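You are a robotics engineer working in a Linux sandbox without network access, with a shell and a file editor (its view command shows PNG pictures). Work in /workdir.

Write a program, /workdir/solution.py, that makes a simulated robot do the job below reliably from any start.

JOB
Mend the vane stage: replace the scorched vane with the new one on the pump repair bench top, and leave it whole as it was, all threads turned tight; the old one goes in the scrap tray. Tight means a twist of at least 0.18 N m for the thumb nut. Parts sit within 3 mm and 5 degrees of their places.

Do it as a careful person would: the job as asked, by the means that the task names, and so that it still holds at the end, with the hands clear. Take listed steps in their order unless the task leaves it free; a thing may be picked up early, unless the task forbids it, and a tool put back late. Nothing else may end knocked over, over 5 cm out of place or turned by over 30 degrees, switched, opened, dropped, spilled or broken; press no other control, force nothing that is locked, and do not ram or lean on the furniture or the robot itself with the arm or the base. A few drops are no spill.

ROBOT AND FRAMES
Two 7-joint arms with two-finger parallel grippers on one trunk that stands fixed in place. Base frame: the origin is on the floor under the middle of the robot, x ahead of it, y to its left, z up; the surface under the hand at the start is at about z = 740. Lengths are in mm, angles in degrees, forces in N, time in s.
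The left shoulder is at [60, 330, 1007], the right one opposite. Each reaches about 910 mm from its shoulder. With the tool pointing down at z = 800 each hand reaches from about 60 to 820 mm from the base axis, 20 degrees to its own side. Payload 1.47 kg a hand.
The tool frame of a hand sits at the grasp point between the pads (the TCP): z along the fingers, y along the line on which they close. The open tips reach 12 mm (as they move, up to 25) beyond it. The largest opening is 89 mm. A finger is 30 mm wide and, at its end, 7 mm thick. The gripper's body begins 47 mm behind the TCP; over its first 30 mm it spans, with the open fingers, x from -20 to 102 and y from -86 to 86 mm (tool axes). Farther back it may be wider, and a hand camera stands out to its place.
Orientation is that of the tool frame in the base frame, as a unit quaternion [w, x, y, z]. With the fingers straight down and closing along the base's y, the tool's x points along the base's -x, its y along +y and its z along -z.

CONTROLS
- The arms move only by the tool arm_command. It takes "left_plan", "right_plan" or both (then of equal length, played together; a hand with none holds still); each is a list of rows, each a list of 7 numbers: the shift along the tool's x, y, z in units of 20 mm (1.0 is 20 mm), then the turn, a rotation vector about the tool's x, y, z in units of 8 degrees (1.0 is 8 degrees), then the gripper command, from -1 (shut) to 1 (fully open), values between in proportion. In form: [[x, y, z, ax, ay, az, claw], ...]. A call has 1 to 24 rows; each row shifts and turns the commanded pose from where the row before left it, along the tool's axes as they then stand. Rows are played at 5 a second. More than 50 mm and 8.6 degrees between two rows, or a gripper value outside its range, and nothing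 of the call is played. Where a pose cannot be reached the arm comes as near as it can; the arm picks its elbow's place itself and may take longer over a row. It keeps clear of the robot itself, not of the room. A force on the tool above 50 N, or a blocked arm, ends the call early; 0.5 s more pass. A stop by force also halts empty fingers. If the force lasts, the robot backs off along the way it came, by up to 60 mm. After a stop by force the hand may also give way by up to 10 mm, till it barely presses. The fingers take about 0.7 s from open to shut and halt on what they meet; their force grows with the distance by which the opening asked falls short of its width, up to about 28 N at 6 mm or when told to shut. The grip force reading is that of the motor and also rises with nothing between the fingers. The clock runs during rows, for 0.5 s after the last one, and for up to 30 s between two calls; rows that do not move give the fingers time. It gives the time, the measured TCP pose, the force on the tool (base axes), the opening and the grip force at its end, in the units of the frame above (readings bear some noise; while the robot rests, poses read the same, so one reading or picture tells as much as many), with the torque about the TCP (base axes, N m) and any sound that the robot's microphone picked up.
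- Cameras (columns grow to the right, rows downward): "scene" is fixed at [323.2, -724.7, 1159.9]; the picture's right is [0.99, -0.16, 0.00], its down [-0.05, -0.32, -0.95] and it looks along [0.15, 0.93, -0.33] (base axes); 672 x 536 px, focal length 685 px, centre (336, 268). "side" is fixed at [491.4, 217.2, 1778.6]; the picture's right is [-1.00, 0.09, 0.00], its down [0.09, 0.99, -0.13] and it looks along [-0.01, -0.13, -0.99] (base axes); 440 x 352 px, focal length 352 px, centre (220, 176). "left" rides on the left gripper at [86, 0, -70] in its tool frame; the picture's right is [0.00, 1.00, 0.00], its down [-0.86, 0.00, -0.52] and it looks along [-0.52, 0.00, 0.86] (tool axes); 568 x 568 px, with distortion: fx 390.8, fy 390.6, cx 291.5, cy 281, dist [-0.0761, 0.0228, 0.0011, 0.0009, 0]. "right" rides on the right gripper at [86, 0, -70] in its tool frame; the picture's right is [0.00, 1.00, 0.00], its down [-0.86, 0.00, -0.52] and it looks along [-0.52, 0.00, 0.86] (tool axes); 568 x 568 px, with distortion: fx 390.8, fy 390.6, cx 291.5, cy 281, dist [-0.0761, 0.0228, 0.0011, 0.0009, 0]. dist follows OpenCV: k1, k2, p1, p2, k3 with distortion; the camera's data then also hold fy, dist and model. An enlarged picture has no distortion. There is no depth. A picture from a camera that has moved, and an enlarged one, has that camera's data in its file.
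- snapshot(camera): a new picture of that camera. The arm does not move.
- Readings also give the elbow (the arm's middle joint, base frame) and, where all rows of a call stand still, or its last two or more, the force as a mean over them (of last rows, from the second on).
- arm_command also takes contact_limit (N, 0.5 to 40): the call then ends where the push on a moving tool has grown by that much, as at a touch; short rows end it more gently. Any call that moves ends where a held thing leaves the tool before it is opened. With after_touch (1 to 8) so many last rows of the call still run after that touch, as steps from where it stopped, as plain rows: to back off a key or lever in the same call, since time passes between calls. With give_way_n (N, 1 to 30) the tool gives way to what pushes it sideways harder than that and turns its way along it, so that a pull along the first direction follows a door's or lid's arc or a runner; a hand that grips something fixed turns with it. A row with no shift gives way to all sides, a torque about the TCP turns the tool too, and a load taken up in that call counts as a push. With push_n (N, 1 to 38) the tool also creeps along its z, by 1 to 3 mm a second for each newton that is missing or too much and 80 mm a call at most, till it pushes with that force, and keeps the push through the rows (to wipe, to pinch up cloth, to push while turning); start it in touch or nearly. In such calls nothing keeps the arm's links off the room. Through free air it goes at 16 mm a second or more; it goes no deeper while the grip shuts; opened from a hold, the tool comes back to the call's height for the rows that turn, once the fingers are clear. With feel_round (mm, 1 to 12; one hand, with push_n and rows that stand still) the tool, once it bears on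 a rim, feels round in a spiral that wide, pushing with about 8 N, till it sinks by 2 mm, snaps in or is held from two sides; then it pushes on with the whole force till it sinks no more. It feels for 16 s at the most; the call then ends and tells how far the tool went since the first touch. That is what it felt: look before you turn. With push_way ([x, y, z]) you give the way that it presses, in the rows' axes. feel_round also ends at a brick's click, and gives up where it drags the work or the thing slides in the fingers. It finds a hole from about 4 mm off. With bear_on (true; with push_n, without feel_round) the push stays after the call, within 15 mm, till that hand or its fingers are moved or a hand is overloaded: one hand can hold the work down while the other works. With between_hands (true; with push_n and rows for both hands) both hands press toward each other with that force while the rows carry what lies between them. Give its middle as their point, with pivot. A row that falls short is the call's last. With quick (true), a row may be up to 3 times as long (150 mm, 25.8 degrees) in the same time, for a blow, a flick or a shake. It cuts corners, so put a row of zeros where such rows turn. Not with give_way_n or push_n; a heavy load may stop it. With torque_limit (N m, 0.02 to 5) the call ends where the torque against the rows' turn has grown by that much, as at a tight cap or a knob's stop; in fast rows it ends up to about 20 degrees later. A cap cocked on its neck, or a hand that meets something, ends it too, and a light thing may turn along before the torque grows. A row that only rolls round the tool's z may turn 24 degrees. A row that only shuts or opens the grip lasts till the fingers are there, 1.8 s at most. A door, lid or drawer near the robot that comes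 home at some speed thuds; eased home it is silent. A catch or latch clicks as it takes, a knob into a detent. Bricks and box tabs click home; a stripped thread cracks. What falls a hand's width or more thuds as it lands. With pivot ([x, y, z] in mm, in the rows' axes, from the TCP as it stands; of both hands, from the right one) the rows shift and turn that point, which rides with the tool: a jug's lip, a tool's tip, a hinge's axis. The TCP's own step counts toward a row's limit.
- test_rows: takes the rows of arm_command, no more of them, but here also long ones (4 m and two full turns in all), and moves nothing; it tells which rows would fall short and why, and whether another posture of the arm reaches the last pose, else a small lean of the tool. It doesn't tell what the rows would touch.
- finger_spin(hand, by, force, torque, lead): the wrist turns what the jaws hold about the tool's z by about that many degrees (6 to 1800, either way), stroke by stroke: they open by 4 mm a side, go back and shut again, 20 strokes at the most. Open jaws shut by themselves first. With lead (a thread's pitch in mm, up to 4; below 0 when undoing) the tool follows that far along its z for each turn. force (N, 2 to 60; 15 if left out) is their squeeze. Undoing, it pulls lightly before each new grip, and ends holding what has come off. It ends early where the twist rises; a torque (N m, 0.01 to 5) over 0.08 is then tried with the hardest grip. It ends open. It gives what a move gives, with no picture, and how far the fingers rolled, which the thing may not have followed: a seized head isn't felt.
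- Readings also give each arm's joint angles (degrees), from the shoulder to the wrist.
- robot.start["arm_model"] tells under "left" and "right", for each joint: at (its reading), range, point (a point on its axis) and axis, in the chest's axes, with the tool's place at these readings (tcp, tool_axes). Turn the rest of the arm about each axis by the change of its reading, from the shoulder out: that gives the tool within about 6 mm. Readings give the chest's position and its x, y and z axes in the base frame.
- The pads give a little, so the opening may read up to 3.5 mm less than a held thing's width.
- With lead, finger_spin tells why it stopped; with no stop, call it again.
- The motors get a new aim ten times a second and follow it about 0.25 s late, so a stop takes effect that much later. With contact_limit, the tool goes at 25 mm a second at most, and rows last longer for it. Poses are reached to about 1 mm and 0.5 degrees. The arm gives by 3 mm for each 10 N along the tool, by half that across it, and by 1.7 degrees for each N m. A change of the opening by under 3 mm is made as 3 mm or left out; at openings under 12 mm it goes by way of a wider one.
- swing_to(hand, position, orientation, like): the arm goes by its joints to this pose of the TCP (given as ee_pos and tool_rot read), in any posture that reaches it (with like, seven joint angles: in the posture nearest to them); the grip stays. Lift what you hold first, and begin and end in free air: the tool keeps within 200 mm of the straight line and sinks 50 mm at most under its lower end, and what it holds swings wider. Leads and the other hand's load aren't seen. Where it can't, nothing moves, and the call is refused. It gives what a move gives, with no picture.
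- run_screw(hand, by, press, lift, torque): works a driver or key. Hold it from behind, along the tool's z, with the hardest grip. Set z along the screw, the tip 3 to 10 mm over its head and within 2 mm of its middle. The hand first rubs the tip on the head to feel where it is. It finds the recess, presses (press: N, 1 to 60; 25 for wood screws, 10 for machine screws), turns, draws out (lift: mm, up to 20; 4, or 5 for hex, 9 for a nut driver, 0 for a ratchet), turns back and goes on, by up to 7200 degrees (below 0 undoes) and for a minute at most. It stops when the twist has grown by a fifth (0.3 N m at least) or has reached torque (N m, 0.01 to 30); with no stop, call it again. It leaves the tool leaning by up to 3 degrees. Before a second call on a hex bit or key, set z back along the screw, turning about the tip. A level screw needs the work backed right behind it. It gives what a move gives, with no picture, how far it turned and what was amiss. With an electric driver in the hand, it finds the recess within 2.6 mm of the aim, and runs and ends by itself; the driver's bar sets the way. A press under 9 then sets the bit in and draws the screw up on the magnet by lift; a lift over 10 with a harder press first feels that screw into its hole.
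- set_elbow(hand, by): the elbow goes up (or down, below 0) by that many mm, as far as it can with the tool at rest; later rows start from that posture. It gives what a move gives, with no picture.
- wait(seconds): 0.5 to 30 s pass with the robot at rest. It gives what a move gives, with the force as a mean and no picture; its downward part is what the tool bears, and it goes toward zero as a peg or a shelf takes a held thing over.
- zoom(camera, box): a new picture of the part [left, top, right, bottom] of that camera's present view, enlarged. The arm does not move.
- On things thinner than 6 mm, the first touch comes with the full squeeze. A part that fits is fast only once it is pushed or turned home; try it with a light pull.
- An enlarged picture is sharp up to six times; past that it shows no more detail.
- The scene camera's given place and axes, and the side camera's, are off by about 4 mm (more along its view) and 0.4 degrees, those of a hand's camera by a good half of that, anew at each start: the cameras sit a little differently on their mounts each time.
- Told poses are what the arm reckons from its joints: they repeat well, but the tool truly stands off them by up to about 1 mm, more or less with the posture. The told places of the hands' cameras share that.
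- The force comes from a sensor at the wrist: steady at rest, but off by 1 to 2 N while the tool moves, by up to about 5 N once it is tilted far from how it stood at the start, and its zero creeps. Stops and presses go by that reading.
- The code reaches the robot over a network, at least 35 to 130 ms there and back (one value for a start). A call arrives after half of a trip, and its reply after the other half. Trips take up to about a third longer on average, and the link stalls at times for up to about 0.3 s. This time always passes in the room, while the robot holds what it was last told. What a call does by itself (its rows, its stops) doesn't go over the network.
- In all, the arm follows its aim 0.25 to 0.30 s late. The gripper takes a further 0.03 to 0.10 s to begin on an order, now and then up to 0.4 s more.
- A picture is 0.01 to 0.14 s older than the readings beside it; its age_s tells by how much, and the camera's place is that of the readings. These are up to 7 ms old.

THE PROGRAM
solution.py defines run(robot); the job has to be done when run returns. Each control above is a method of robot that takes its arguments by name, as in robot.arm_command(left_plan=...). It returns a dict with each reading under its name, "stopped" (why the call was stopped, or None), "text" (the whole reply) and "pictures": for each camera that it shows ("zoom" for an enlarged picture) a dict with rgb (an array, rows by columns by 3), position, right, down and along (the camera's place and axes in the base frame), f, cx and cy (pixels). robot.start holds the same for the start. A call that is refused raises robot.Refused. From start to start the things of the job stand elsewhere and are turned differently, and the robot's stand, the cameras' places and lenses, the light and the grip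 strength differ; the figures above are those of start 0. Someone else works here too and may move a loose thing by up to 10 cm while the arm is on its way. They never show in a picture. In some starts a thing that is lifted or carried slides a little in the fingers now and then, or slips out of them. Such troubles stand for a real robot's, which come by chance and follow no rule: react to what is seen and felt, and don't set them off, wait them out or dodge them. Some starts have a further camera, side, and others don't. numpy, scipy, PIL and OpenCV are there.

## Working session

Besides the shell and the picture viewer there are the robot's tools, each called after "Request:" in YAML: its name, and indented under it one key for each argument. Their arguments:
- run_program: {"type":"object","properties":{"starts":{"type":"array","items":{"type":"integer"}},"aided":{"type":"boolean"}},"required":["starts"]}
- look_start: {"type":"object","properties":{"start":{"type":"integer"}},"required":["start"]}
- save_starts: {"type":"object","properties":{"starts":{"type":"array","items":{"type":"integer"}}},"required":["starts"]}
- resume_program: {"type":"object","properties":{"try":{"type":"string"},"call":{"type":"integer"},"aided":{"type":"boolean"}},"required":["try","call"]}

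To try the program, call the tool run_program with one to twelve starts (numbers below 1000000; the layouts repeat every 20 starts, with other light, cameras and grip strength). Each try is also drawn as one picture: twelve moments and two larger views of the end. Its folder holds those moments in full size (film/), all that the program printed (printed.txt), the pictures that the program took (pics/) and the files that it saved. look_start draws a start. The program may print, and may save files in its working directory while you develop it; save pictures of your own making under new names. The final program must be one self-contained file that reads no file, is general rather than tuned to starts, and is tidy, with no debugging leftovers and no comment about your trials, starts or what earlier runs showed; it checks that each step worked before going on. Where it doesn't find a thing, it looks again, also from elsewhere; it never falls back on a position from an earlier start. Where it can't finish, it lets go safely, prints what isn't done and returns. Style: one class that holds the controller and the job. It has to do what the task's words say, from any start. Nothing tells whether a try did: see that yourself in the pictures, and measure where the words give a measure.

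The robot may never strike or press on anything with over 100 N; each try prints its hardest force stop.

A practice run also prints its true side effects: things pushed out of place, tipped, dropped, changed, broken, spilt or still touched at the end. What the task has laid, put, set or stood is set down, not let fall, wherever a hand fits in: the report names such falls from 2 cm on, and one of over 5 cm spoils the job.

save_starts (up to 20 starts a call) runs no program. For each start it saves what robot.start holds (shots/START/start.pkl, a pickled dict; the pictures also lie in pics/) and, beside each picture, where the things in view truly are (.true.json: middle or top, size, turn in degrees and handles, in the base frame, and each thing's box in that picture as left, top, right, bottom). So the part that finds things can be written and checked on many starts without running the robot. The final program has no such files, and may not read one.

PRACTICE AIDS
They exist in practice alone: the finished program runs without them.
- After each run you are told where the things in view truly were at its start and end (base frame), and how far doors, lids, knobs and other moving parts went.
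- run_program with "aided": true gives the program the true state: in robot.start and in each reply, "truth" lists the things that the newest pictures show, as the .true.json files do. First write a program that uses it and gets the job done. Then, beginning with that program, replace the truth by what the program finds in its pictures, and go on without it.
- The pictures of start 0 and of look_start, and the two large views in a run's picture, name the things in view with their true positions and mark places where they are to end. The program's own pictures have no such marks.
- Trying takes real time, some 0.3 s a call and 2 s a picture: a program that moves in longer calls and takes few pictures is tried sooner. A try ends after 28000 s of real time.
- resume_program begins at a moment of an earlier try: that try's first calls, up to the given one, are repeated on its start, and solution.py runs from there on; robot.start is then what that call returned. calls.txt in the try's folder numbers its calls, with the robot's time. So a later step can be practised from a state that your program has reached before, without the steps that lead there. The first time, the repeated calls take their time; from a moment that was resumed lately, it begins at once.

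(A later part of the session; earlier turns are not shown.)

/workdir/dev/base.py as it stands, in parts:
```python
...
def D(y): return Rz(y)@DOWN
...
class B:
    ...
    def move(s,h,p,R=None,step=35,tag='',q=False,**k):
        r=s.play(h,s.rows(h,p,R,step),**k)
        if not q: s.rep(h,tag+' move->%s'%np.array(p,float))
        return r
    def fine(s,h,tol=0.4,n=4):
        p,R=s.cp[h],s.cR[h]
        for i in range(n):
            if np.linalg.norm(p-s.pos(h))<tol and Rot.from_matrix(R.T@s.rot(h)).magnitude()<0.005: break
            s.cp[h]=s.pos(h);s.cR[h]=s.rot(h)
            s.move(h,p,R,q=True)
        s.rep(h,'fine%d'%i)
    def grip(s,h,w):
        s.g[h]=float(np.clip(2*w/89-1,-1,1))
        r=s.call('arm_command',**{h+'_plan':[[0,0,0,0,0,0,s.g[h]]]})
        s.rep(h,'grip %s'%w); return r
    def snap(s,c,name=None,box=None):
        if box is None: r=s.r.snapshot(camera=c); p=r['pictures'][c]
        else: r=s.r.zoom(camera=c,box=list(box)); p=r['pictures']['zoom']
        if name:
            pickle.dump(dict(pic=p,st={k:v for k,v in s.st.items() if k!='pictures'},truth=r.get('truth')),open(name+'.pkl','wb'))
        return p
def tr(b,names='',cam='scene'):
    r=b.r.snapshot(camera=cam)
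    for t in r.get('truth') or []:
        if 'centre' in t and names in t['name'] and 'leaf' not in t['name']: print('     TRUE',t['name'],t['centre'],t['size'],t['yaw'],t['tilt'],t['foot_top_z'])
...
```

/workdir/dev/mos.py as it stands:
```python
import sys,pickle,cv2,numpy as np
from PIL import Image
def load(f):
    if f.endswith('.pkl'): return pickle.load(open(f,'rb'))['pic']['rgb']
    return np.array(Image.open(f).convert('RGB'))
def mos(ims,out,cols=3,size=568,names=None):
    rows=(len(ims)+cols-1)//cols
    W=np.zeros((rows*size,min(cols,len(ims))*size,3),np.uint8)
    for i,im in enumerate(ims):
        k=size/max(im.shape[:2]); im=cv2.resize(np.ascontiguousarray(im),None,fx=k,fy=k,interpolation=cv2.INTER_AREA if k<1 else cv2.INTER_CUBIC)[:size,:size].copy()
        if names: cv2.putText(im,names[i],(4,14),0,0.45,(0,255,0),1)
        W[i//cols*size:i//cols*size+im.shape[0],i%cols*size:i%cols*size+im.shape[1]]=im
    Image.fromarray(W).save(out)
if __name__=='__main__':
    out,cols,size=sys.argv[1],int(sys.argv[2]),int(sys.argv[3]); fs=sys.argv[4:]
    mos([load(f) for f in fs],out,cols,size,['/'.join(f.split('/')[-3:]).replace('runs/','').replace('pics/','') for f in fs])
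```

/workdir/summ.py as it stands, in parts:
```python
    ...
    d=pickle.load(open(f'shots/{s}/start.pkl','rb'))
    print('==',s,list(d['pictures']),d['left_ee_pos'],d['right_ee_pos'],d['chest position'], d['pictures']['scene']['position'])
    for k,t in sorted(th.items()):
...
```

Request:
resume_program:
  try: "008_start0"
  call: 127
  aided: true

```text
start 0: the program ran to its end; ended at 256 s after 24 calls; force stops 0; side effects: none; picture: runs/009_start0/film.png
truly, at the start (base frame, mm): vane middle [506.0, -200.0, 758.0], turned -90.0 degrees; stator ring middle [446.0, 50.0, 801.0], turned -90.0 degrees; end cover middle [446.0, 50.0, 828.0], turned -90.0 degrees; thumb nut middle [446.0, 100.0, 830.0], turned -90.0 degrees; thumb nut middle [446.0, 0.0, 830.0], turned -90.0 degrees; scrap top [547.0, 359.0, 744.0], turned -123.0 degrees; vane stage leaflet middle [719.0, 28.0, 873.0], turned -77.0 degrees; scrap tray middle [547.0, 359.0, 752.0], turned -123.0 degrees
truly, at the end (base frame, mm): vane middle [506.0, -200.0, 758.0], turned -90.0 degrees; vane middle [446.0, 71.0, 800.0], turned -90.0 degrees; stator ring middle [291.0, -190.0, 755.0], turned -90.0 degrees; end cover middle [381.0, -170.0, 752.0], turned -90.0 degrees; thumb nut middle [330.0, 10.0, 747.0], turned 56.0 degrees; thumb nut middle [330.0, -61.0, 747.0], turned 46.0 degrees; scorched vane middle [446.0, 29.0, 800.0], turned -90.0 degrees; scrap top [547.0, 359.0, 744.0], turned -123.0 degrees; vane stage leaflet middle [719.0, 28.0, 873.0], turned -77.0 degrees; scrap tray middle [547.0, 359.0, 752.0], turned -123.0 degrees
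.1, -2.3] T [-0.01, 0.02, 0.01] w 78.0 27.9 J [20.4, -10.8, 12.6, 169.2, 6.4, 21.7, -63.2] stop stopped in row 9 (right hand): the force on the tool changed by as muc 
grip 89 t 234.6 p [ 290.5 -190.4  766.8] yaw -89.9 tilt [-0.24 -0.08] F [0.3, -0.1, -0.1] T [0.03, 0.05, 0.01] w 88.4 0.2 J [20.4, -10.8, 12.6, 169.2, 6.4, 21.7, -63.2] stop  
 move->[ 290. -190.  890.] t 236.2 p [ 290.  -190.3  890. ] yaw -90.0 tilt [-0.24 -0.08] F [-0.1, 0.3, 0.1] T [-0.04, 0.0, 0.02] w 88.4 0.2 J [22.1, -36.2, 9.4, 161.7, 6.8, 54.5, -64.3] stop  
 move->[506.  50. 870.] t 239.2 p [506.3  49.5 871.1] yaw -0.1 tilt [0.   0.11] F [0.3, 0.2, 0.2] T [-0.02, 0.04, 0.01] w 88.4 0.1 J [28.6, 28.1, 14.0, 96.2, -7.7, 56.6, -134.6] stop  
 move->[446.  50. 860.] t 240.3 p [445.8  49.3 860.7] yaw -0.3 tilt [0.23 0.23] F [0.0, -0.1, -0.1] T [0.02, 0.02, 0.01] w 88.4 0.0 J [30.0, 20.8, 15.9, 109.1, -7.2, 50.7, -130.3] stop  
 move->[446.  30. 880.] t 243.5 p [445.7  29.7 880.5] yaw -90.2 tilt [0.41 0.08] F [0.4, 0.0, 0.1] T [0.0, 0.06, 0.0] w 88.4 0.1 J [38.4, 16.0, 5.0, 111.6, -2.0, 52.1, -45.4] stop  
     TRUE vane [506.0, -200.0, 758.0] [18.0, 6.0, 29.0] -90.0 0 [744.0, 773.0]
     TRUE vane [446.0, 71.0, 800.0] [18.0, 6.0, 29.0] -90.0 0 [786.0, 815.0]
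     TRUE stator ring [291.0, -190.0, 755.0] [122.0, 78.0, 30.0] -90.0 0 [740.0, 770.0]
     TRUE end cover [381.0, -170.0, 752.0] [122.0, 78.0, 24.0] -90.0 0 [740.0, 764.0]
     TRUE thumb nut [330.0, 10.0, 747.0] [26.0, 25.0, 14.0] 56.0 0 [740.0, 754.0]
     TRUE thumb nut [330.0, -61.0, 747.0] [26.0, 25.0, 14.0] 46.0 0 [740.0, 754.0]
     TRUE scorched vane [446.0, 29.0, 800.0] [18.0, 6.0, 29.0] -90.0 0 [786.0, 815.0]
     TRUE scrap tray [547.0, 359.0, 752.0] [130.0, 100.0, 25.0] -123.0 0 [740.0, 765.0]
 move->[446.  30. 880.] t 246.8 p [446.4  30.5 880.9] yaw 179.8 tilt [ 0. -0.] F [-0.1, 0.3, 0.1] T [-0.03, 0.0, 0.01] w 88.4 0.0 J [49.9, 16.4, -7.4, 110.9, 2.6, 52.8, 41.4] stop  
 move->[446.  30. 880.] t 249.9 p [446.2  30.2 880.5] yaw 89.8 tilt [0.08 0.08] F [-0.2, 0.0, 0.2] T [0.0, -0.01, 0.01] w 88.4 0.1 J [58.9, 16.9, -17.2, 111.1, 6.3, 52.7, 128.8] stop  
 move->[446.  30. 880.] t 253.0 p [446.7  30.2 880.3] yaw -179.9 tilt [ 0.11 -0.11] F [-0.2, 0.3, 0.1] T [-0.03, -0.02, 0.01] w 88.4 0.0 J [47.3, 16.4, -4.6, 110.9, 1.5, 52.7, 41.8] stop  
 move->[446.  30. 880.] t 256.0 p [446.2  29.7 880.4] yaw -89.9 tilt [0.16 0.  ] F [0.1, 0.3, 0.3] T [-0.03, 0.03, 0.0] w 88.4 0.1 J [39.1, 16.2, 4.2, 111.3, -1.7, 52.4, -45.9] stop
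```

```bash
cd /workdir; R=$(ls -d runs/* | tail -1); cat $R/printed.txt | sed 's/ J \[.*\] stop/ stop/' | cut -c1-230 ;  python3 dev/mos.py v.png 3 560 $R/a?.pkl
```

```text
 move->[446.  50. 850.] t 218.0 p [446.2  50.1 850.1] yaw -90.0 tilt [0.16 0.  ] F [0.1, 0.4, 0.0] T [-0.04, 0.02, 0.01] w 88.8 0.0 stop  
fine0 t 218.0 p [446.2  50.1 850.1] yaw -90.0 tilt [0.16 0.  ] F [0.1, 0.4, 0.0] T [-0.04, 0.02, 0.01] w 88.8 0.0 stop  
 move->[446.  50. 812.] t 220.3 p [446.2  49.9 811.2] yaw -90.0 tilt [0.16 0.  ] F [0.1, 0.0, -0.1] T [0.02, 0.03, 0.01] w 88.8 0.2 stop  
fine1 t 221.1 p [446.1  49.9 812.2] yaw -90.0 tilt [0.08 0.08] F [-0.1, 0.0, -0.1] T [0.02, -0.01, 0.02] w 88.8 0.0 stop  
grip 0 t 222.7 p [446.   49.9 812.2] yaw -90.0 tilt [0.24 0.08] F [-0.4, -0.2, 0.2] T [-0.03, -0.03, 0.0] w 78.0 27.9 stop  
 move->[446.  50. 870.] t 227.3 p [446.   49.7 870.2] yaw -90.0 tilt [0.08 0.08] F [-0.3, 0.1, -2.3] T [-0.01, -0.03, 0.01] w 78.0 28.2 stop  
 move->[ 290. -190.  875.] t 229.9 p [ 290.  -191.1  875.4] yaw -89.9 tilt [-0.24 -0.08] F [-0.1, 0.0, -2.5] T [0.0, -0.01, 0.02] w 78.0 27.7 stop  
 move->[ 290. -190.  780.] t 231.1 p [ 290.5 -190.9  780.9] yaw -89.9 tilt [-0.24 -0.08] F [-0.1, 0.4, -2.4] T [-0.05, -0.01, 0.02] w 78.0 28.1 stop  
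 move->[ 290. -190.  755.] t 233.6 p [ 290.4 -190.5  766.7] yaw -89.9 tilt [-0.24 -0.08] F [0.0, 0.1, -2.3] T [-0.01, 0.02, 0.01] w 78.0 27.9 stop stopped in row 9 (right hand): the force on the tool changed by as muc 
grip 89 t 234.6 p [ 290.5 -190.4  766.8] yaw -89.9 tilt [-0.24 -0.08] F [0.3, -0.1, -0.1] T [0.03, 0.05, 0.01] w 88.4 0.2 stop  
 move->[ 290. -190.  890.] t 236.2 p [ 290.  -190.3  890. ] yaw -90.0 tilt [-0.24 -0.08] F [-0.1, 0.3, 0.1] T [-0.04, 0.0, 0.02] w 88.4 0.2 stop  
 move->[506.  50. 870.] t 239.2 p [506.3  49.5 871.1] yaw -0.1 tilt [0.   0.11] F [0.3, 0.2, 0.2] T [-0.02, 0.04, 0.01] w 88.4 0.1 stop  
 move->[446.  50. 860.] t 240.3 p [445.8  49.3 860.7] yaw -0.3 tilt [0.23 0.23] F [0.0, -0.1, -0.1] T [0.02, 0.02, 0.01] w 88.4 0.0 stop  
 move->[446.  30. 880.] t 243.5 p [445.7  29.7 880.5] yaw -90.2 tilt [0.41 0.08] F [0.4, 0.0, 0.1] T [0.0, 0.06, 0.0] w 88.4 0.1 stop  
     TRUE vane [506.0, -200.0, 758.0] [18.0, 6.0, 29.0] -90.0 0 [744.0, 773.0]
     TRUE vane [446.0, 71.0, 800.0] [18.0, 6.0, 29.0] -90.0 0 [786.0, 815.0]
     TRUE stator ring [291.0, -190.0, 755.0] [122.0, 78.0, 30.0] -90.0 0 [740.0, 770.0]
     TRUE end cover [381.0, -170.0, 752.0] [122.0, 78.0, 24.0] -90.0 0 [740.0, 764.0]
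     TRUE thumb nut [330.0, 10.0, 747.0] [26.0, 25.0, 14.0] 56.0 0 [740.0, 754.0]
     TRUE thumb nut [330.0, -61.0, 747.0] [26.0, 25.0, 14.0] 46.0 0 [740.0, 754.0]
     TRUE scorched vane [446.0, 29.0, 800.0] [18.0, 6.0, 29.0] -90.0 0 [786.0, 815.0]
     TRUE scrap tray [547.0, 359.0, 752.0] [130.0, 100.0, 25.0] -123.0 0 [740.0, 765.0]
 move->[446.  30. 880.] t 246.8 p [446.4  30.5 880.9] yaw 179.8 tilt [ 0. -0.] F [-0.1, 0.3, 0.1] T [-0.03, 0.0, 0.01] w 88.4 0.0 stop  
 move->[446.  30. 880.] t 249.9 p [446.2  30.2 880.5] yaw 89.8 tilt [0.08 0.08] F [-0.2, 0.0, 0.2] T [0.0, -0.01, 0.01] w 88.4 0.1 stop  
 move->[446.  30. 880.] t 253.0 p [446.7  30.2 880.3] yaw -179.9 tilt [ 0.11 -0.11] F [-0.2, 0.3, 0.1] T [-0.03, -0.02, 0.01] w 88.4 0.0 stop  
 move->[446.  30. 880.] t 256.0 p [446.2  29.7 880.4] yaw -89.9 tilt [0.16 0.  ] F [0.1, 0.3, 0.3] T [-0.03, 0.03, 0.0] w 88.4 0.1 stop  
```

View /workdir/v.png

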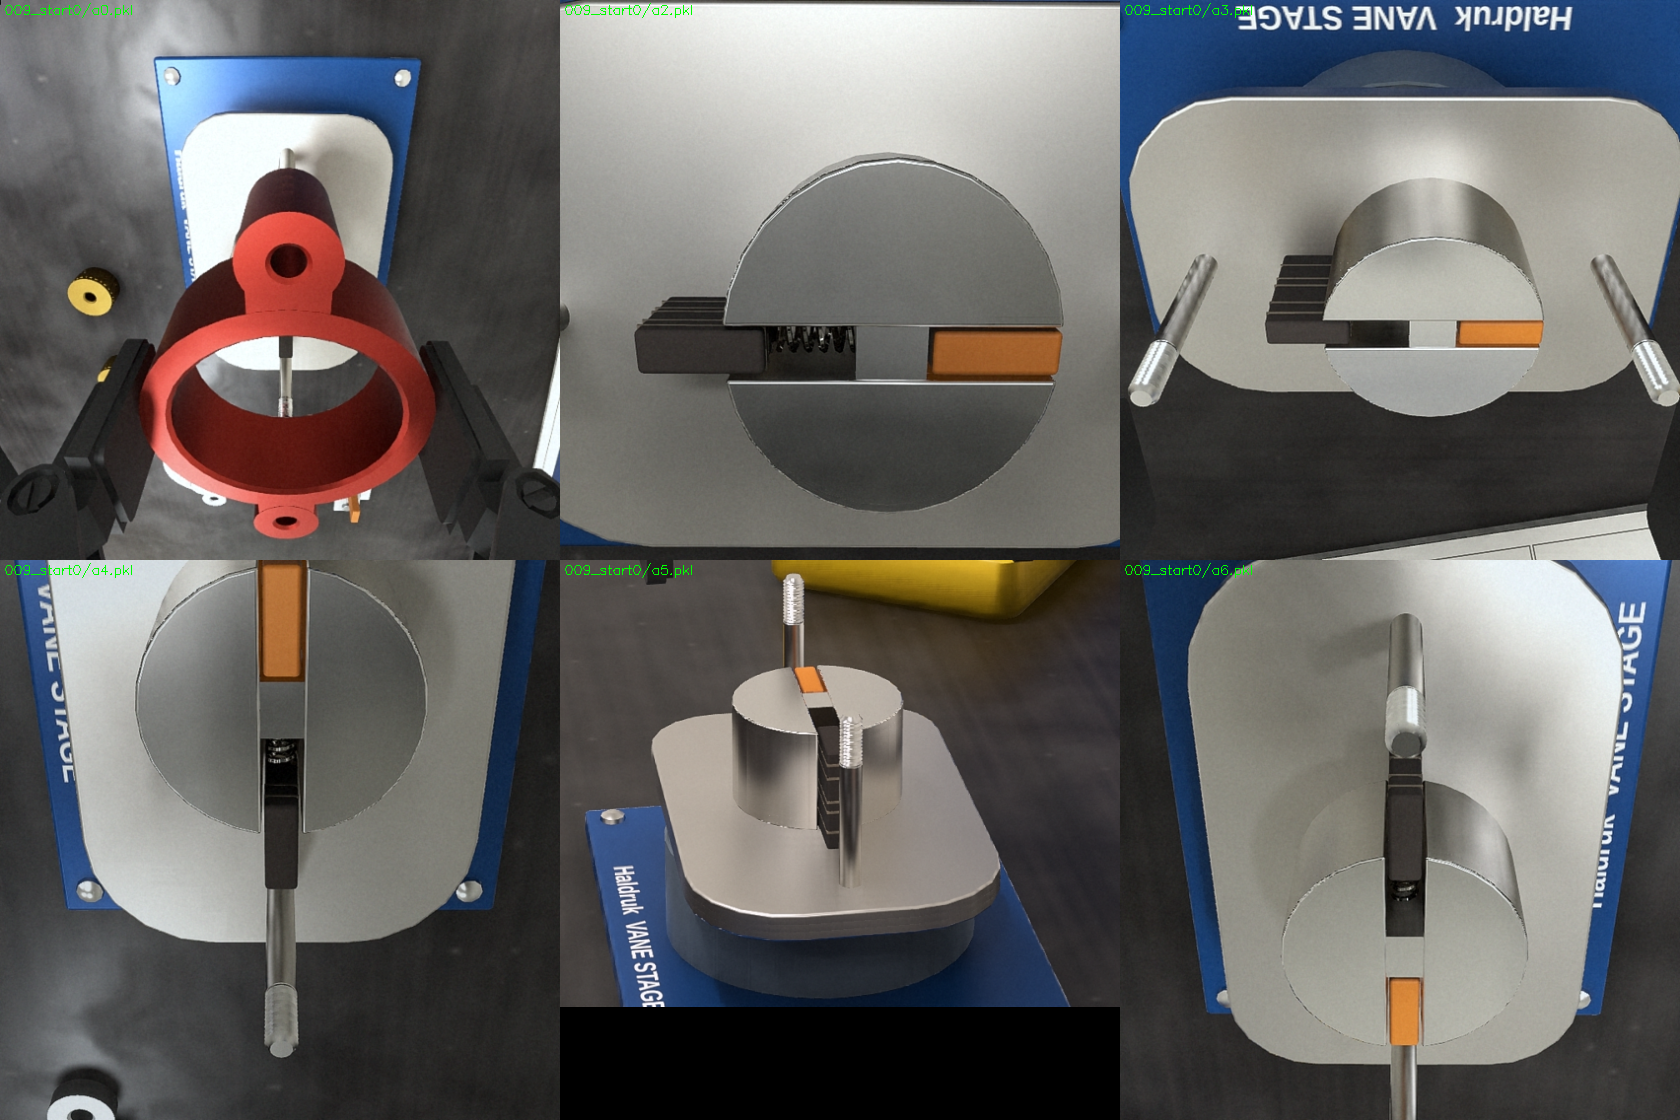

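```bash
cd /workdir; cat > dev/vis.py <<'E'
import numpy as np, cv2, pickle
from PIL import Image
np.set_printoptions(precision=2,suppress=True,linewidth=160)
def proj(p,P):
    d=np.asarray(P,float)-p['position']
    z=d@p['along'];x=d@p['right']/z;y=d@p['down']/z
    if 'dist' in p:
        k1,k2,p1,p2,k3=p['dist'];r2=x*x+y*y;k=1+k1*r2+k2*r2**2+k3*r2**3
        x,y=x*k+2*p1*x*y+p2*(r2+2*x*x),y*k+p1*(r2+2*y*y)+2*p2*x*y
    return np.stack([p['cx']+p['f']*x,p['cy']+p.get('fy',p['f'])*y],-1)
def ray(p,uv):
    uv=np.asarray(uv,float).reshape(-1,1,2)
    K=np.array([[p['f'],0,p['cx']],[0,p.get('fy',p['f']),p['cy']],[0,0,1]])
    n=cv2.undistortPoints(uv,K,np.array(p.get('dist',np.zeros(5)),float)).reshape(-1,2)
    return p['along']+n[:,:1]*p['right']+n[:,1:]*p['down']
def hit(p,uv,z):
    d=ray(p,uv);return p['position']+d*((z-p['position'][2])/d[:,2:])
def ortho(p,c,z,half,s,grid=0):
    a=(np.arange(int(2*half[0]*s))+.5)/s-half[0];b=(np.arange(int(2*half[1]*s))+.5)/s-half[1]
    X,Y=np.meshgrid(c[0]+a,c[1]+b,indexing='ij')
    uv=proj(p,np.stack([X,Y,np.full_like(X,z)],-1)).astype(np.float32)
    im=cv2.remap(p['rgb'],uv[...,0],uv[...,1],cv2.INTER_LINEAR)
    if grid:
        for g in np.arange(-200,200,grid):
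            i=int((g+half[0])*s);j=int((g+half[1])*s)
            if 0<=i<im.shape[0]: im[i,::3]=(0,255,0);cv2.putText(im,str(g),(0,i),0,.35,(0,255,255))
            if 0<=j<im.shape[1]: im[::3,j]=(0,255,0);cv2.putText(im,str(g),(j,10),0,.35,(0,255,255))
    return im
def L(f): return pickle.load(open(f,'rb'))['pic']
E
python3 -c "
import sys;sys.path.insert(0,'dev')
from vis import *
ims=[ortho(L(f'runs/{n}.pkl'),(446,50),z,(30,60),7,10) for n,z in [('009_start0/a2',815),('009_start0/a3',815),('009_start0/a3',786),('009_start0/a3',836),('008_start0/a3',816),('009_start0/a6',815)]]
Image.fromarray(np.vstack([np.hstack(ims[i:i+2]) for i in (0,2,4)])).save('v.png')
"
```

```text
(no output)
```

View /workdir/v.png

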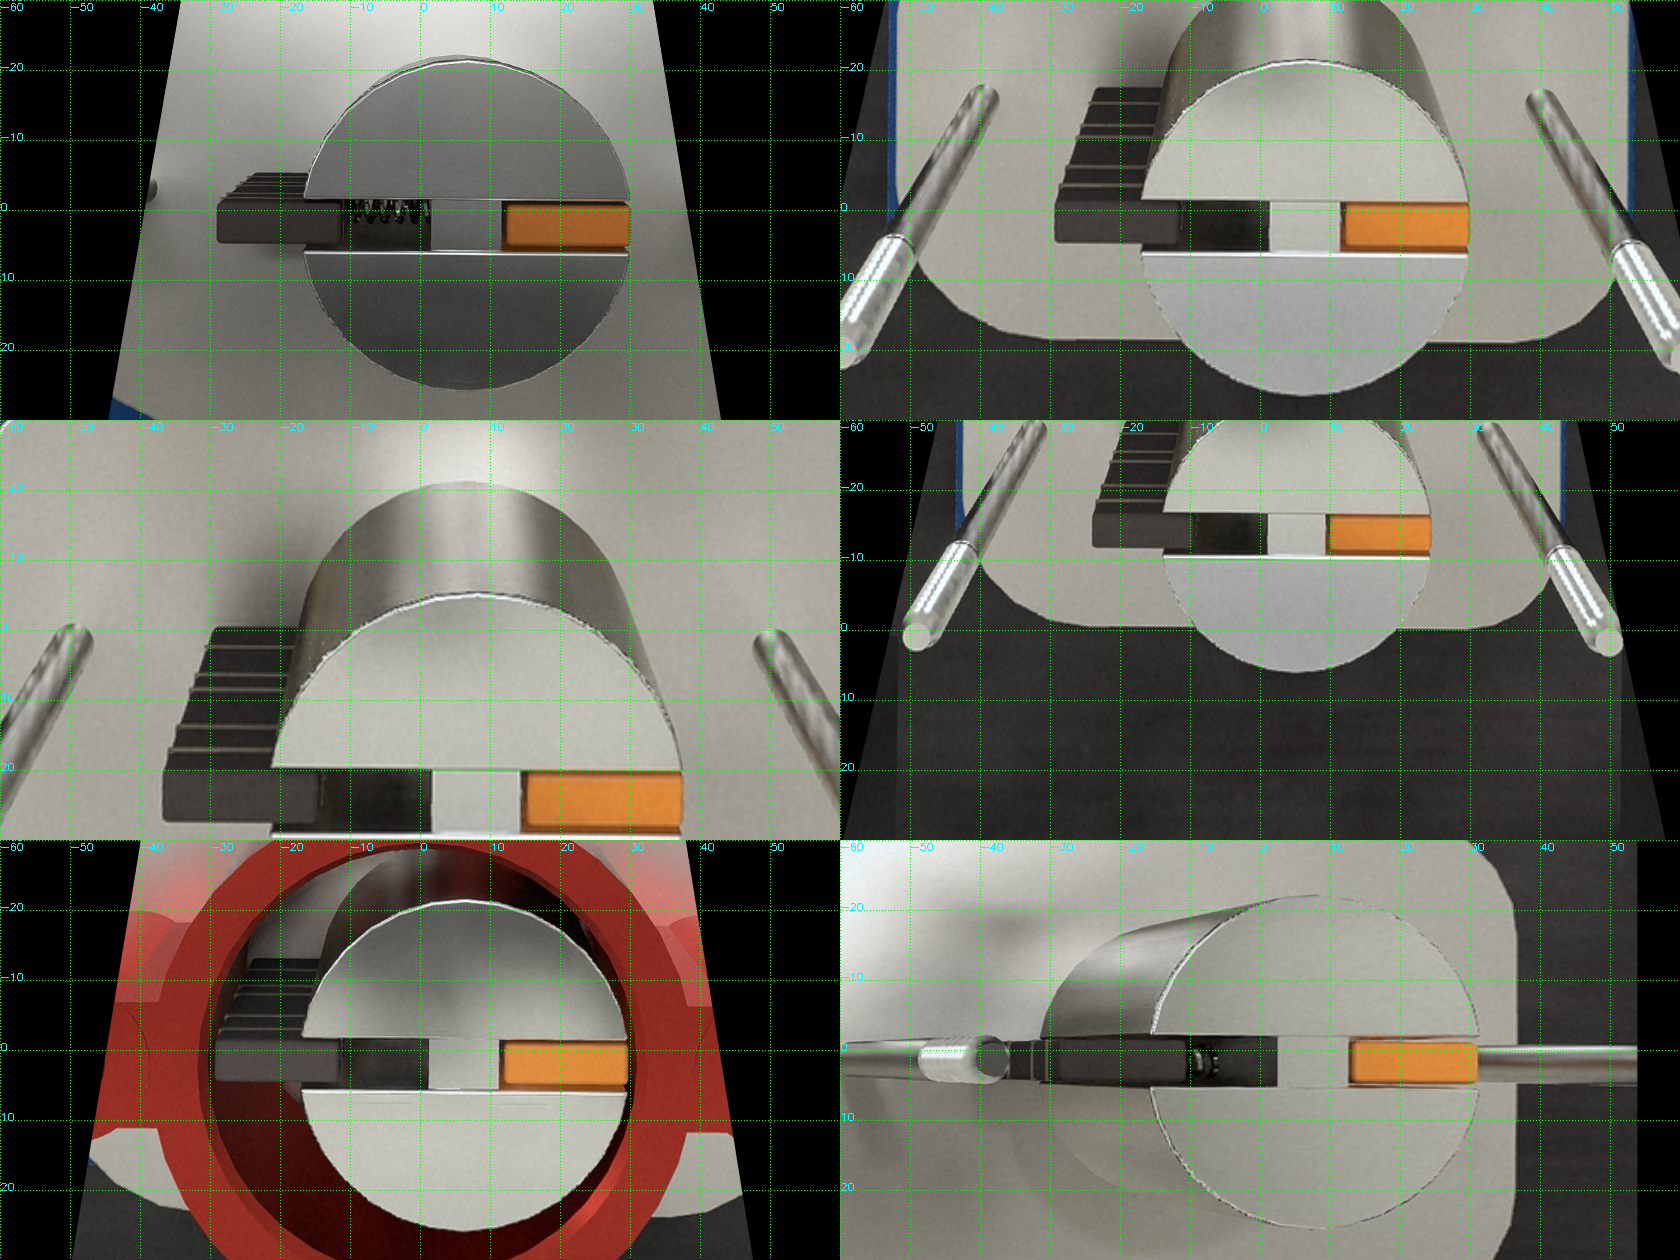

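```bash
cd /workdir; tail -1 runs/009_start0/calls.txt; cat > dev/e1.py <<'E'
def run(robot):
    b=B(robot);h='right'
    b.move(h,[450,-200,930],D(-90))
    h='left'
    b.grip(h,16)
    b.move(h,[446,16,900],D(90))
    b.move(h,[446,16,868]);b.fine(h)
    b.snap(h,'a0',[170,170,410,410])
    b.move(h,[446,16,820],step=3,contact_limit=4);b.fine(h)
    b.grip(h,0)
    b.snap('scene','a1',[285,290,385,390])
    for z in (822,826,832,840,850,860,875):
        b.move(h,[446,16,z],step=3,contact_limit=10)
    tr(b,'vane','side')
    b.snap(h,'a2',[170,220,410,460])
    b.move(h,[547,359,880])
    b.move(h,[547,359,800])
    b.move(h,[547,359,770],step=2,contact_limit=2)
    b.grip(h,20)
    b.move(h,[547,359,900])
    tr(b,'vane','left')
    b.move(h,[350,400,1000])
    h='right'
    b.grip(h,20)
    b.move(h,[506,-213.5,830]);b.fine(h)
    b.snap(h,'a3',[170,170,410,410])
    b.move(h,[506,-213.5,781],step=3,contact_limit=4);b.fine(h)
    b.grip(h,0)
    b.move(h,[506,-213.5,810],step=3,contact_limit=10)
    b.move(h,[506,-213.5,885])
    b.move(h,[446,16.5,885])
    b.move(h,[446,16.5,877]);b.fine(h)
    b.snap(h,'a4',[170,220,410,460])
    tr(b,'vane','right')
    for z in (860,852,846,840,830,815):
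        r=b.move(h,[446,16.5,z],step=2,contact_limit=4)
        if r['stopped']:break
    b.snap(h,'a5',[170,220,410,460])
    b.grip(h,16)
    b.move(h,[446,16.5,890],step=10)
    tr(b,'vane','right')
E
cat dev/base.py dev/e1.py > solution.py
```

```text
151 256.0 s arm_command
```

Request:
resume_program:
  try: "009_start0"
  call: 151
  aided: true

```text
start 0: the program ran to its end; ended at 320 s after 54 calls; force stops 1, the hardest at 50 N; side effects: none; picture: runs/010_start0/film.png
truly, at the start (base frame, mm): vane middle [506.0, -200.0, 758.0], turned -90.0 degrees; stator ring middle [446.0, 50.0, 801.0], turned -90.0 degrees; end cover middle [446.0, 50.0, 828.0], turned -90.0 degrees; thumb nut middle [446.0, 100.0, 830.0], turned -90.0 degrees; thumb nut middle [446.0, 0.0, 830.0], turned -90.0 degrees; scrap top [547.0, 359.0, 744.0], turned -123.0 degrees; vane stage leaflet middle [719.0, 28.0, 873.0], turned -77.0 degrees; scrap tray middle [547.0, 359.0, 752.0], turned -123.0 degrees
truly, at the end (base frame, mm): vane middle [446.0, 31.0, 829.0], turned -90.0 degrees; vane middle [446.0, 71.0, 800.0], turned -90.0 degrees; stator ring middle [446.0, 50.0, 801.0], turned -90.0 degrees; end cover middle [381.0, -170.0, 752.0], turned -90.0 degrees; thumb nut middle [330.0, 10.0, 747.0], turned 56.0 degrees; thumb nut middle [330.0, -61.0, 747.0], turned 46.0 degrees; scorched vane middle [446.0, 29.0, 800.0], turned -90.0 degrees; scrap top [547.0, 359.0, 744.0], turned -123.0 degrees; vane stage leaflet middle [719.0, 28.0, 873.0], turned -77.0 degrees; scrap tray middle [547.0, 359.0, 752.0], turned -123.0 degrees; ring binder middle [736.0, 590.0, 899.0], turned -90.0 degrees
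w -90.1 tilt [-0.08  0.08] F [0.1, 0.0, -0.6] T [0.01, 0.02, 0.01] w 6.0 27.1 J [20.6, 4.3, -6.1, 126.3, 0.7, 49.5, -75.9] stop  ['stops so far: 1, the hardest at 50 N']
 move->[446.   16.5 885. ] t 307.7 p [445.   16.8 883.9] yaw -90.1 tilt [0. 0.] F [0.0, 0.1, -0.2] T [0.0, 0.0, 0.01] w 6.0 27.1 J [35.7, 14.4, 6.7, 113.1, -2.1, 52.6, -46.4] stop  ['stops so far: 1, the hardest at 50 N']
 move->[446.   16.5 877. ] t 308.5 p [445.4  16.4 876.9] yaw -90.1 tilt [0.   0.16] F [-0.2, 0.0, 0.2] T [0.02, -0.02, 0.01] w 6.0 27.3 J [35.6, 15.0, 6.7, 113.8, -2.1, 51.3, -46.5] stop  ['stops so far: 1, the hardest at 50 N']
fine3 t 311.8 p [445.4  15.7 877.5] yaw -90.2 tilt [0.   0.16] F [0.0, 0.3, -0.1] T [-0.03, 0.02, 0.01] w 6.0 27.2 J [35.6, 14.9, 6.7, 113.8, -2.1, 51.5, -46.5] stop  ['stops so far: 1, the hardest at 50 N']
     TRUE vane [445.0, 30.0, 855.0] [18.0, 6.0, 29.0] -90.0 0 [840.0, 869.0]
     TRUE vane [446.0, 71.0, 800.0] [18.0, 6.0, 29.0] -90.0 0 [786.0, 815.0]
     TRUE scorched vane [446.0, 29.0, 800.0] [18.0, 6.0, 29.0] -90.0 0 [786.0, 815.0]
 move->[446.   16.5 860. ] t 314.4 p [445.3  16.3 860.1] yaw -90.2 tilt [0.   0.16] F [0.3, 0.4, 0.2] T [-0.04, 0.05, 0.02] w 6.0 27.0 J [35.6, 16.4, 6.7, 114.8, -2.4, 48.9, -46.3] stop  ['stops so far: 1, the hardest at 50 N']
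 move->[446.   16.5 852. ] t 315.9 p [445.9  16.2 852.7] yaw -90.2 tilt [0.   0.16] F [0.3, 0.3, 0.4] T [0.01, 0.0, 0.02] w 6.0 27.3 J [35.5, 17.2, 6.7, 115.0, -2.6, 47.9, -46.2] stop  ['stops so far: 1, the hardest at 50 N']
 move->[446.   16.5 846. ] t 317.1 p [446.   16.2 852.4] yaw -90.2 tilt [0.08 0.08] F [-0.2, 0.3, 1.1] T [0.0, 0.01, 0.01] w 6.0 27.4 J [35.5, 17.2, 6.8, 115.1, -2.6, 47.7, -46.1] stop stopped in row 3 (right hand): the force on the tool changed by as muc ['stops so far: 1, the hardest at 50 N']
grip 16 t 318.2 p [445.7  16.2 851.9] yaw -90.2 tilt [-0.   -0.32] F [0.2, -0.1, -0.2] T [0.03, 0.03, 0.01] w 16.0 0.1 J [35.7, 17.4, 6.7, 114.7, -3.1, 48.2, -45.7] stop  ['stops so far: 1, the hardest at 50 N']
 move->[446.   16.5 890. ] t 319.7 p [445.4  16.9 889.7] yaw -90.2 tilt [ 0.08 -0.41] F [0.2, 0.1, 0.4] T [0.0, 0.04, 0.01] w 16.0 0.1 J [35.4, 14.1, 7.1, 112.5, -2.5, 53.7, -46.0] stop  ['stops so far: 1, the hardest at 50 N']
     TRUE vane [446.0, 31.0, 829.0] [18.0, 6.0, 29.0] -90.0 0 [815.0, 844.0]
     TRUE vane [446.0, 71.0, 800.0] [18.0, 6.0, 29.0] -90.0 0 [786.0, 815.0]
     TRUE scorched vane [446.0, 29.0, 800.0] [18.0, 6.0, 29.0] -90.0 0 [786.0, 815.0]
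```

```bash
cd /workdir; R=$(ls -d runs/* | tail -1); cat $R/printed.txt | sed 's/ J \[.*\] stop/ stop/' | cut -c1-170 ;  python3 dev/mos.py v.png 3 500 $R/a?.pkl
```

```text
 move->[ 450. -200.  930.] t 255.8 p [ 449.6 -200.9  928.9] yaw -90.0 tilt [-0.08  0.24] F [0.0, 0.4, -0.5] T [-0.06, 0.02, 0.01] w 88.8 0.2 stop  ['stops so far: 1, the 
grip 16 t 257.2 p [ 300.   399.7 1049.7] yaw -0.0 tilt [0.   0.11] F [-0.4, -0.4, 0.6] T [0.06, -0.06, 0.02] w 15.6 0.0 stop  ['stops so far: 1, the hardest at 50 N']
 move->[446.  16. 900.] t 260.7 p [445.7  15.2 899.1] yaw 90.0 tilt [-0.08  0.08] F [-0.1, -0.3, 0.6] T [0.03, -0.01, 0.01] w 15.6 0.0 stop  ['stops so far: 1, the hardes
 move->[446.  16. 868.] t 261.5 p [445.8  15.7 868.2] yaw 90.0 tilt [-0.16  0.  ] F [-0.3, 0.0, 0.3] T [0.0, -0.05, 0.02] w 15.6 0.1 stop  ['stops so far: 1, the hardest 
fine1 t 262.4 p [445.8  15.7 867.9] yaw 90.0 tilt [-0.16  0.  ] F [-0.3, -0.1, 0.7] T [0.0, -0.05, 0.02] w 15.6 0.0 stop  ['stops so far: 1, the hardest at 50 N']
 move->[446.  16. 820.] t 265.4 p [446.5  15.9 840.1] yaw 90.0 tilt [-0.08  0.08] F [-0.9, 0.1, 1.3] T [0.02, -0.12, 0.02] w 15.6 0.1 stop stopped in row 12 (left hand): 
fine0 t 265.4 p [446.5  15.9 840.1] yaw 90.0 tilt [-0.08  0.08] F [-0.9, 0.1, 1.3] T [0.02, -0.12, 0.02] w 15.6 0.1 stop stopped in row 12 (left hand): the force on the t
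grip 0 t 266.4 p [445.8  15.9 840.1] yaw 90.0 tilt [-0.24  0.08] F [-2.7, 0.1, 1.0] T [0.07, -0.06, 0.02] w 5.6 28.3 stop  ['stops so far: 1, the hardest at 50 N']
 move->[446.  16. 822.] t 267.8 p [445.8  16.  840.1] yaw 90.0 tilt [-0.16  0.  ] F [-1.5, -0.1, 0.6] T [0.01, -0.09, 0.01] w 5.6 27.8 stop stopped in row 3 (left hand): 
 move->[446.  16. 826.] t 269.1 p [445.8  16.  840.1] yaw 90.0 tilt [-0.16  0.  ] F [-0.6, -0.2, 0.7] T [0.06, -0.08, 0.01] w 5.2 28.1 stop stopped in row 3 (left hand): 
 move->[446.  16. 832.] t 270.3 p [445.8  16.  840.1] yaw 90.0 tilt [-0.16  0.  ] F [-0.5, 0.0, 0.9] T [0.04, 0.01, 0.0] w 5.2 27.5 stop stopped in row 3 (left hand): the
 move->[446.  16. 840.] t 271.1 p [445.8  16.  840.1] yaw 89.8 tilt [-0.16  0.  ] F [-2.7, 0.7, 1.5] T [0.01, -0.05, 0.0] w 5.2 27.6 stop  ['stops so far: 1, the hardest 
 move->[446.  16. 850.] t 272.5 p [445.8  15.9 840.2] yaw 90.0 tilt [-0.16  0.32] F [-1.5, -0.6, 0.7] T [0.18, -0.08, 0.01] w 5.2 27.9 stop stopped in row 4 (left hand): 
 move->[446.  16. 860.] t 273.8 p [445.7  16.  840.1] yaw 89.8 tilt [0. 0.] F [-1.9, 0.1, 0.5] T [0.07, -0.03, 0.0] w 5.2 27.4 stop stopped in row 3 (left hand): the forc
 move->[446.  16. 875.] t 275.1 p [445.7  16.  840.1] yaw 89.8 tilt [-0.08  0.08] F [-1.9, -0.1, 0.3] T [0.13, 0.04, 0.01] w 5.2 27.8 stop stopped in row 4 (left hand): t
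     TRUE vane [506.0, -200.0, 758.0] [18.0, 6.0, 29.0] -90.0 0 [744.0, 773.0]
     TRUE vane [446.0, 71.0, 800.0] [18.0, 6.0, 29.0] -90.0 0 [786.0, 815.0]
     TRUE scorched vane [446.0, 29.0, 800.0] [18.0, 6.0, 29.0] -90.0 0 [786.0, 815.0]
 move->[547. 359. 880.] t 276.5 p [469.6  96.  849.1] yaw 90.0 tilt [ 0.08 -0.08] F [-0.2, 0.2, 0.6] T [-0.04, -0.04, 0.01] w 0.0 22.4 stop stopped in row 3 (left hand): 
 move->[547. 359. 800.] t 278.9 p [547.7 358.6 800. ] yaw 89.9 tilt [-0.08 -0.24] F [-0.2, -0.4, 0.3] T [0.04, -0.04, 0.01] w 0.0 22.6 stop  ['stops so far: 1, the hardes
 move->[547. 359. 770.] t 282.5 p [547.1 359.2 769.9] yaw 90.0 tilt [-0.08 -0.08] F [-0.5, -0.3, 0.3] T [0.04, -0.07, 0.02] w 0.0 22.6 stop  ['stops so far: 1, the hardes
grip 20 t 283.8 p [547.1 359.2 769.8] yaw 90.0 tilt [ 0.08 -0.08] F [-0.3, -0.2, 0.4] T [0.02, -0.05, 0.02] w 20.0 0.0 stop  ['stops so far: 1, the hardest at 50 N']
 move->[547. 359. 900.] t 285.2 p [546.5 359.4 899.8] yaw 89.9 tilt [ 0.08 -0.08] F [-0.3, -0.3, 0.3] T [0.04, -0.05, 0.02] w 20.0 0.1 stop  ['stops so far: 1, the hardes
     TRUE vane [506.0, -200.0, 758.0] [18.0, 6.0, 29.0] -90.0 0 [744.0, 773.0]
     TRUE vane [446.0, 71.0, 800.0] [18.0, 6.0, 29.0] -90.0 0 [786.0, 815.0]
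     TRUE scorched vane [446.0, 29.0, 800.0] [18.0, 6.0, 29.0] -90.0 0 [786.0, 815.0]
 move->[ 350.  400. 1000.] t 287.5 p [349.9 400.3 999.3] yaw 90.0 tilt [ 0.08 -0.08] F [-0.2, 0.1, 0.3] T [-0.02, -0.05, 0.03] w 20.0 0.0 stop  ['stops so far: 1, the har
grip 20 t 288.9 p [ 450.  -200.7  929.1] yaw -90.2 tilt [-0.08  0.08] F [-0.1, 0.2, 0.2] T [-0.02, -0.01, 0.01] w 19.6 0.1 stop  ['stops so far: 1, the hardest at 50 N']
 move->[ 506.  -213.5  830. ] t 290.3 p [ 506.6 -214.6  828.8] yaw -90.2 tilt [-0.24  0.08] F [0.2, -0.2, -0.1] T [0.03, 0.03, 0.01] w 19.6 0.2 stop  ['stops so far: 1, t
fine3 t 293.0 p [ 505.9 -213.5  830.2] yaw -90.2 tilt [-0.08  0.08] F [0.1, 0.1, -0.2] T [0.0, 0.01, 0.0] w 19.6 0.1 stop  ['stops so far: 1, the hardest at 50 N']
 move->[ 506.  -213.5  781. ] t 297.2 p [ 505.9 -212.8  780.2] yaw -90.0 tilt [-0.08  0.08] F [-0.1, -0.2, 0.1] T [0.04, -0.01, 0.01] w 19.6 0.1 stop  ['stops so far: 1, 
fine3 t 300.5 p [ 506.2 -213.5  781.3] yaw -90.1 tilt [0.   0.16] F [0.0, -0.1, -0.2] T [0.02, 0.01, 0.0] w 19.6 0.1 stop  ['stops so far: 1, the hardest at 50 N']
grip 0 t 301.8 p [ 506.  -214.4  781.5] yaw -90.1 tilt [0.   0.16] F [0.3, 0.1, -0.1] T [0.0, 0.06, 0.01] w 6.0 27.5 stop  ['stops so far: 1, the hardest at 50 N']
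 move->[ 506.  -213.5  810. ] t 304.4 p [ 505.8 -214.   810.3] yaw -90.1 tilt [0.   0.16] F [0.2, 0.1, -0.2] T [-0.01, 0.04, 0.0] w 6.0 11.3 stop  ['stops so far: 1, the 
 move->[ 506.  -213.5  885. ] t 305.6 p [ 505.6 -214.1  884.8] yaw -90.1 tilt [-0.08  0.08] F [0.1, 0.0, -0.6] T [0.01, 0.02, 0.01] w 6.0 27.1 stop  ['stops so far: 1, th
 move->[446.   16.5 885. ] t 307.7 p [445.   16.8 883.9] yaw -90.1 tilt [0. 0.] F [0.0, 0.1, -0.2] T [0.0, 0.0, 0.01] w 6.0 27.1 stop  ['stops so far: 1, the hardest at 5
 move->[446.   16.5 877. ] t 308.5 p [445.4  16.4 876.9] yaw -90.1 tilt [0.   0.16] F [-0.2, 0.0, 0.2] T [0.02, -0.02, 0.01] w 6.0 27.3 stop  ['stops so far: 1, the harde
fine3 t 311.8 p [445.4  15.7 877.5] yaw -90.2 tilt [0.   0.16] F [0.0, 0.3, -0.1] T [-0.03, 0.02, 0.01] w 6.0 27.2 stop  ['stops so far: 1, the hardest at 50 N']
     TRUE vane [445.0, 30.0, 855.0] [18.0, 6.0, 29.0] -90.0 0 [840.0, 869.0]
     TRUE vane [446.0, 71.0, 800.0] [18.0, 6.0, 29.0] -90.0 0 [786.0, 815.0]
     TRUE scorched vane [446.0, 29.0, 800.0] [18.0, 6.0, 29.0] -90.0 0 [786.0, 815.0]
 move->[446.   16.5 860. ] t 314.4 p [445.3  16.3 860.1] yaw -90.2 tilt [0.   0.16] F [0.3, 0.4, 0.2] T [-0.04, 0.05, 0.02] w 6.0 27.0 stop  ['stops so far: 1, the hardes
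 move->[446.   16.5 852. ] t 315.9 p [445.9  16.2 852.7] yaw -90.2 tilt [0.   0.16] F [0.3, 0.3, 0.4] T [0.01, 0.0, 0.02] w 6.0 27.3 stop  ['stops so far: 1, the hardest 
 move->[446.   16.5 846. ] t 317.1 p [446.   16.2 852.4] yaw -90.2 tilt [0.08 0.08] F [-0.2, 0.3, 1.1] T [0.0, 0.01, 0.01] w 6.0 27.4 stop stopped in row 3 (right hand): 
grip 16 t 318.2 p [445.7  16.2 851.9] yaw -90.2 tilt [-0.   -0.32] F [0.2, -0.1, -0.2] T [0.03, 0.03, 0.01] w 16.0 0.1 stop  ['stops so far: 1, the hardest at 50 N']
 move->[446.   16.5 890. ] t 319.7 p [445.4  16.9 889.7] yaw -90.2 tilt [ 0.08 -0.41] F [0.2, 0.1, 0.4] T [0.0, 0.04, 0.01] w 16.0 0.1 stop  ['stops so far: 1, the hardes
     TRUE vane [446.0, 31.0, 829.0] [18.0, 6.0, 29.0] -90.0 0 [815.0, 844.0]
     TRUE vane [446.0, 71.0, 800.0] [18.0, 6.0, 29.0] -90.0 0 [786.0, 815.0]
     TRUE scorched vane [446.0, 29.0, 800.0] [18.0, 6.0, 29.0] -90.0 0 [786.0, 815.0]
```

View /workdir/v.png

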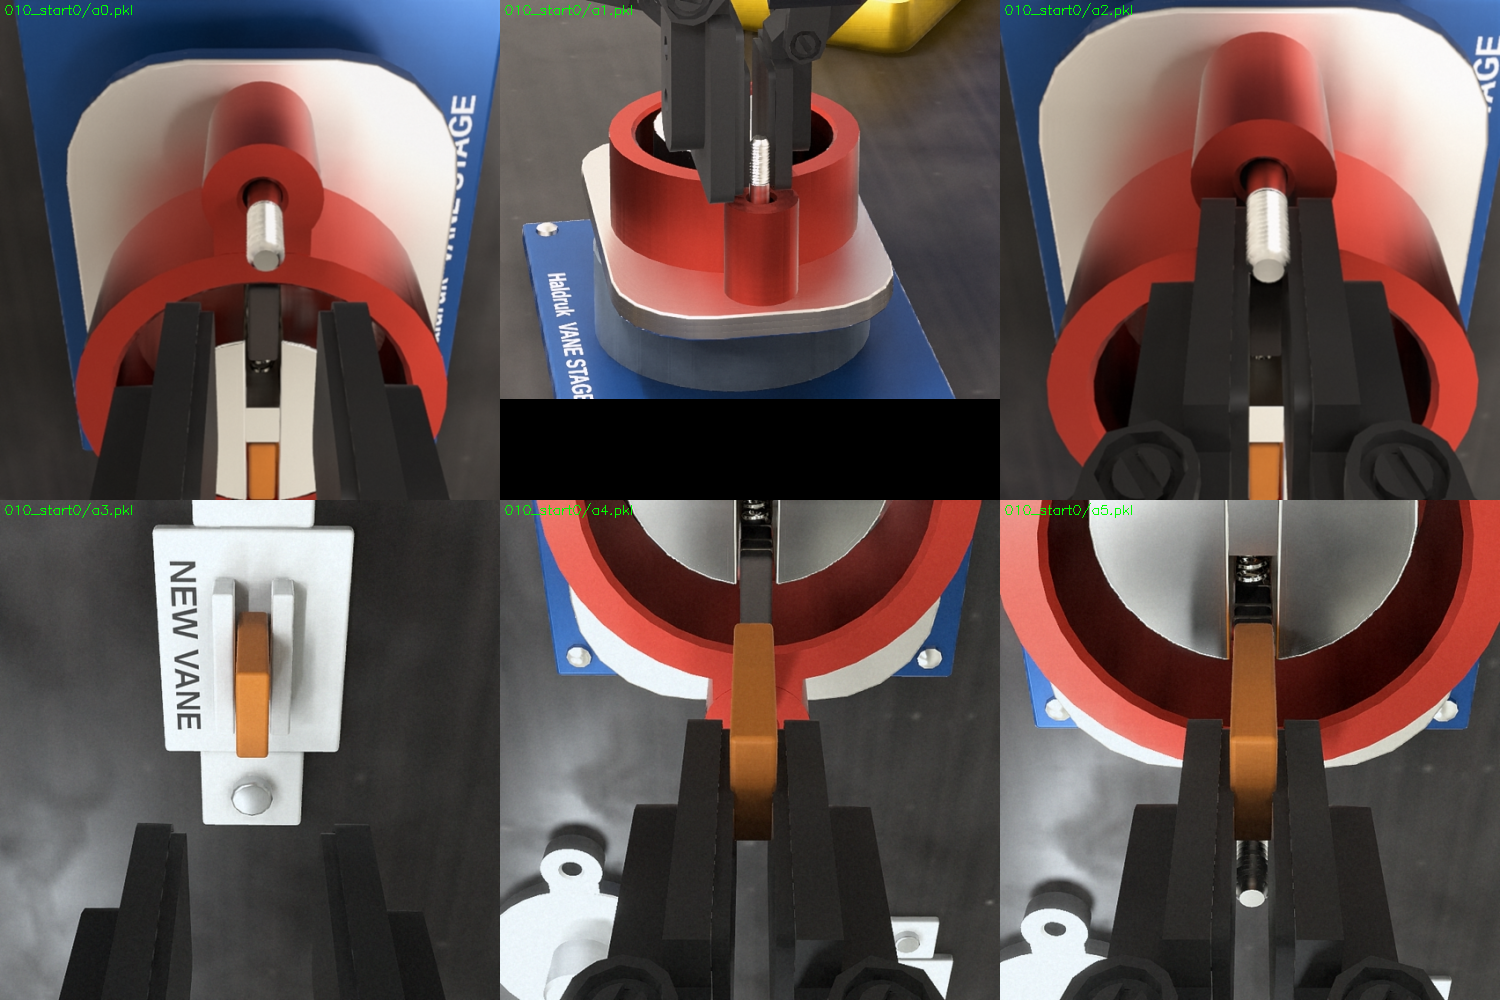

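```bash
cd /workdir; paste <(sed -n '100,152p' runs/009_start0/calls.txt) <(sed -n '100,152p' runs/010_start0/calls.txt) | awk 'NR%3==0'; ls runs/010_start0/film
```

```text
102 187.0 s arm_command	102 187.0 s arm_command
105 192.5 s arm_command	105 192.5 s arm_command
108 195.2 s arm_command	108 195.2 s arm_command
111 199.7 s arm_command	111 199.7 s arm_command
114 203.2 s arm_command	114 203.2 s arm_command
117 208.0 s arm_command	117 208.0 s arm_command
120 212.4 s arm_command	120 212.4 s arm_command
123 213.6 s zoom	123 213.6 s zoom
126 216.9 s zoom	126 216.9 s zoom
129 220.3 s arm_command	129 220.3 s arm_command
132 227.3 s arm_command	132 225.9 s arm_command
135 231.1 s arm_command	135 229.9 s arm_command
138 236.2 s arm_command	138 233.8 s arm_command
141 240.3 s arm_command	141 238.1 s arm_command
144 243.6 s zoom	144 241.3 s zoom
147 246.8 s arm_command	147 244.6 s arm_command
150 253.0 s arm_command	150 250.7 s arm_command
00_217s.png
01_228s.png
02_228s.png
03_241s.png
04_256s.png
05_270s.png
06_270s.png
07_285s.png
08_301s.png
09_317s.png
10_317s.png
11_320s.png
```

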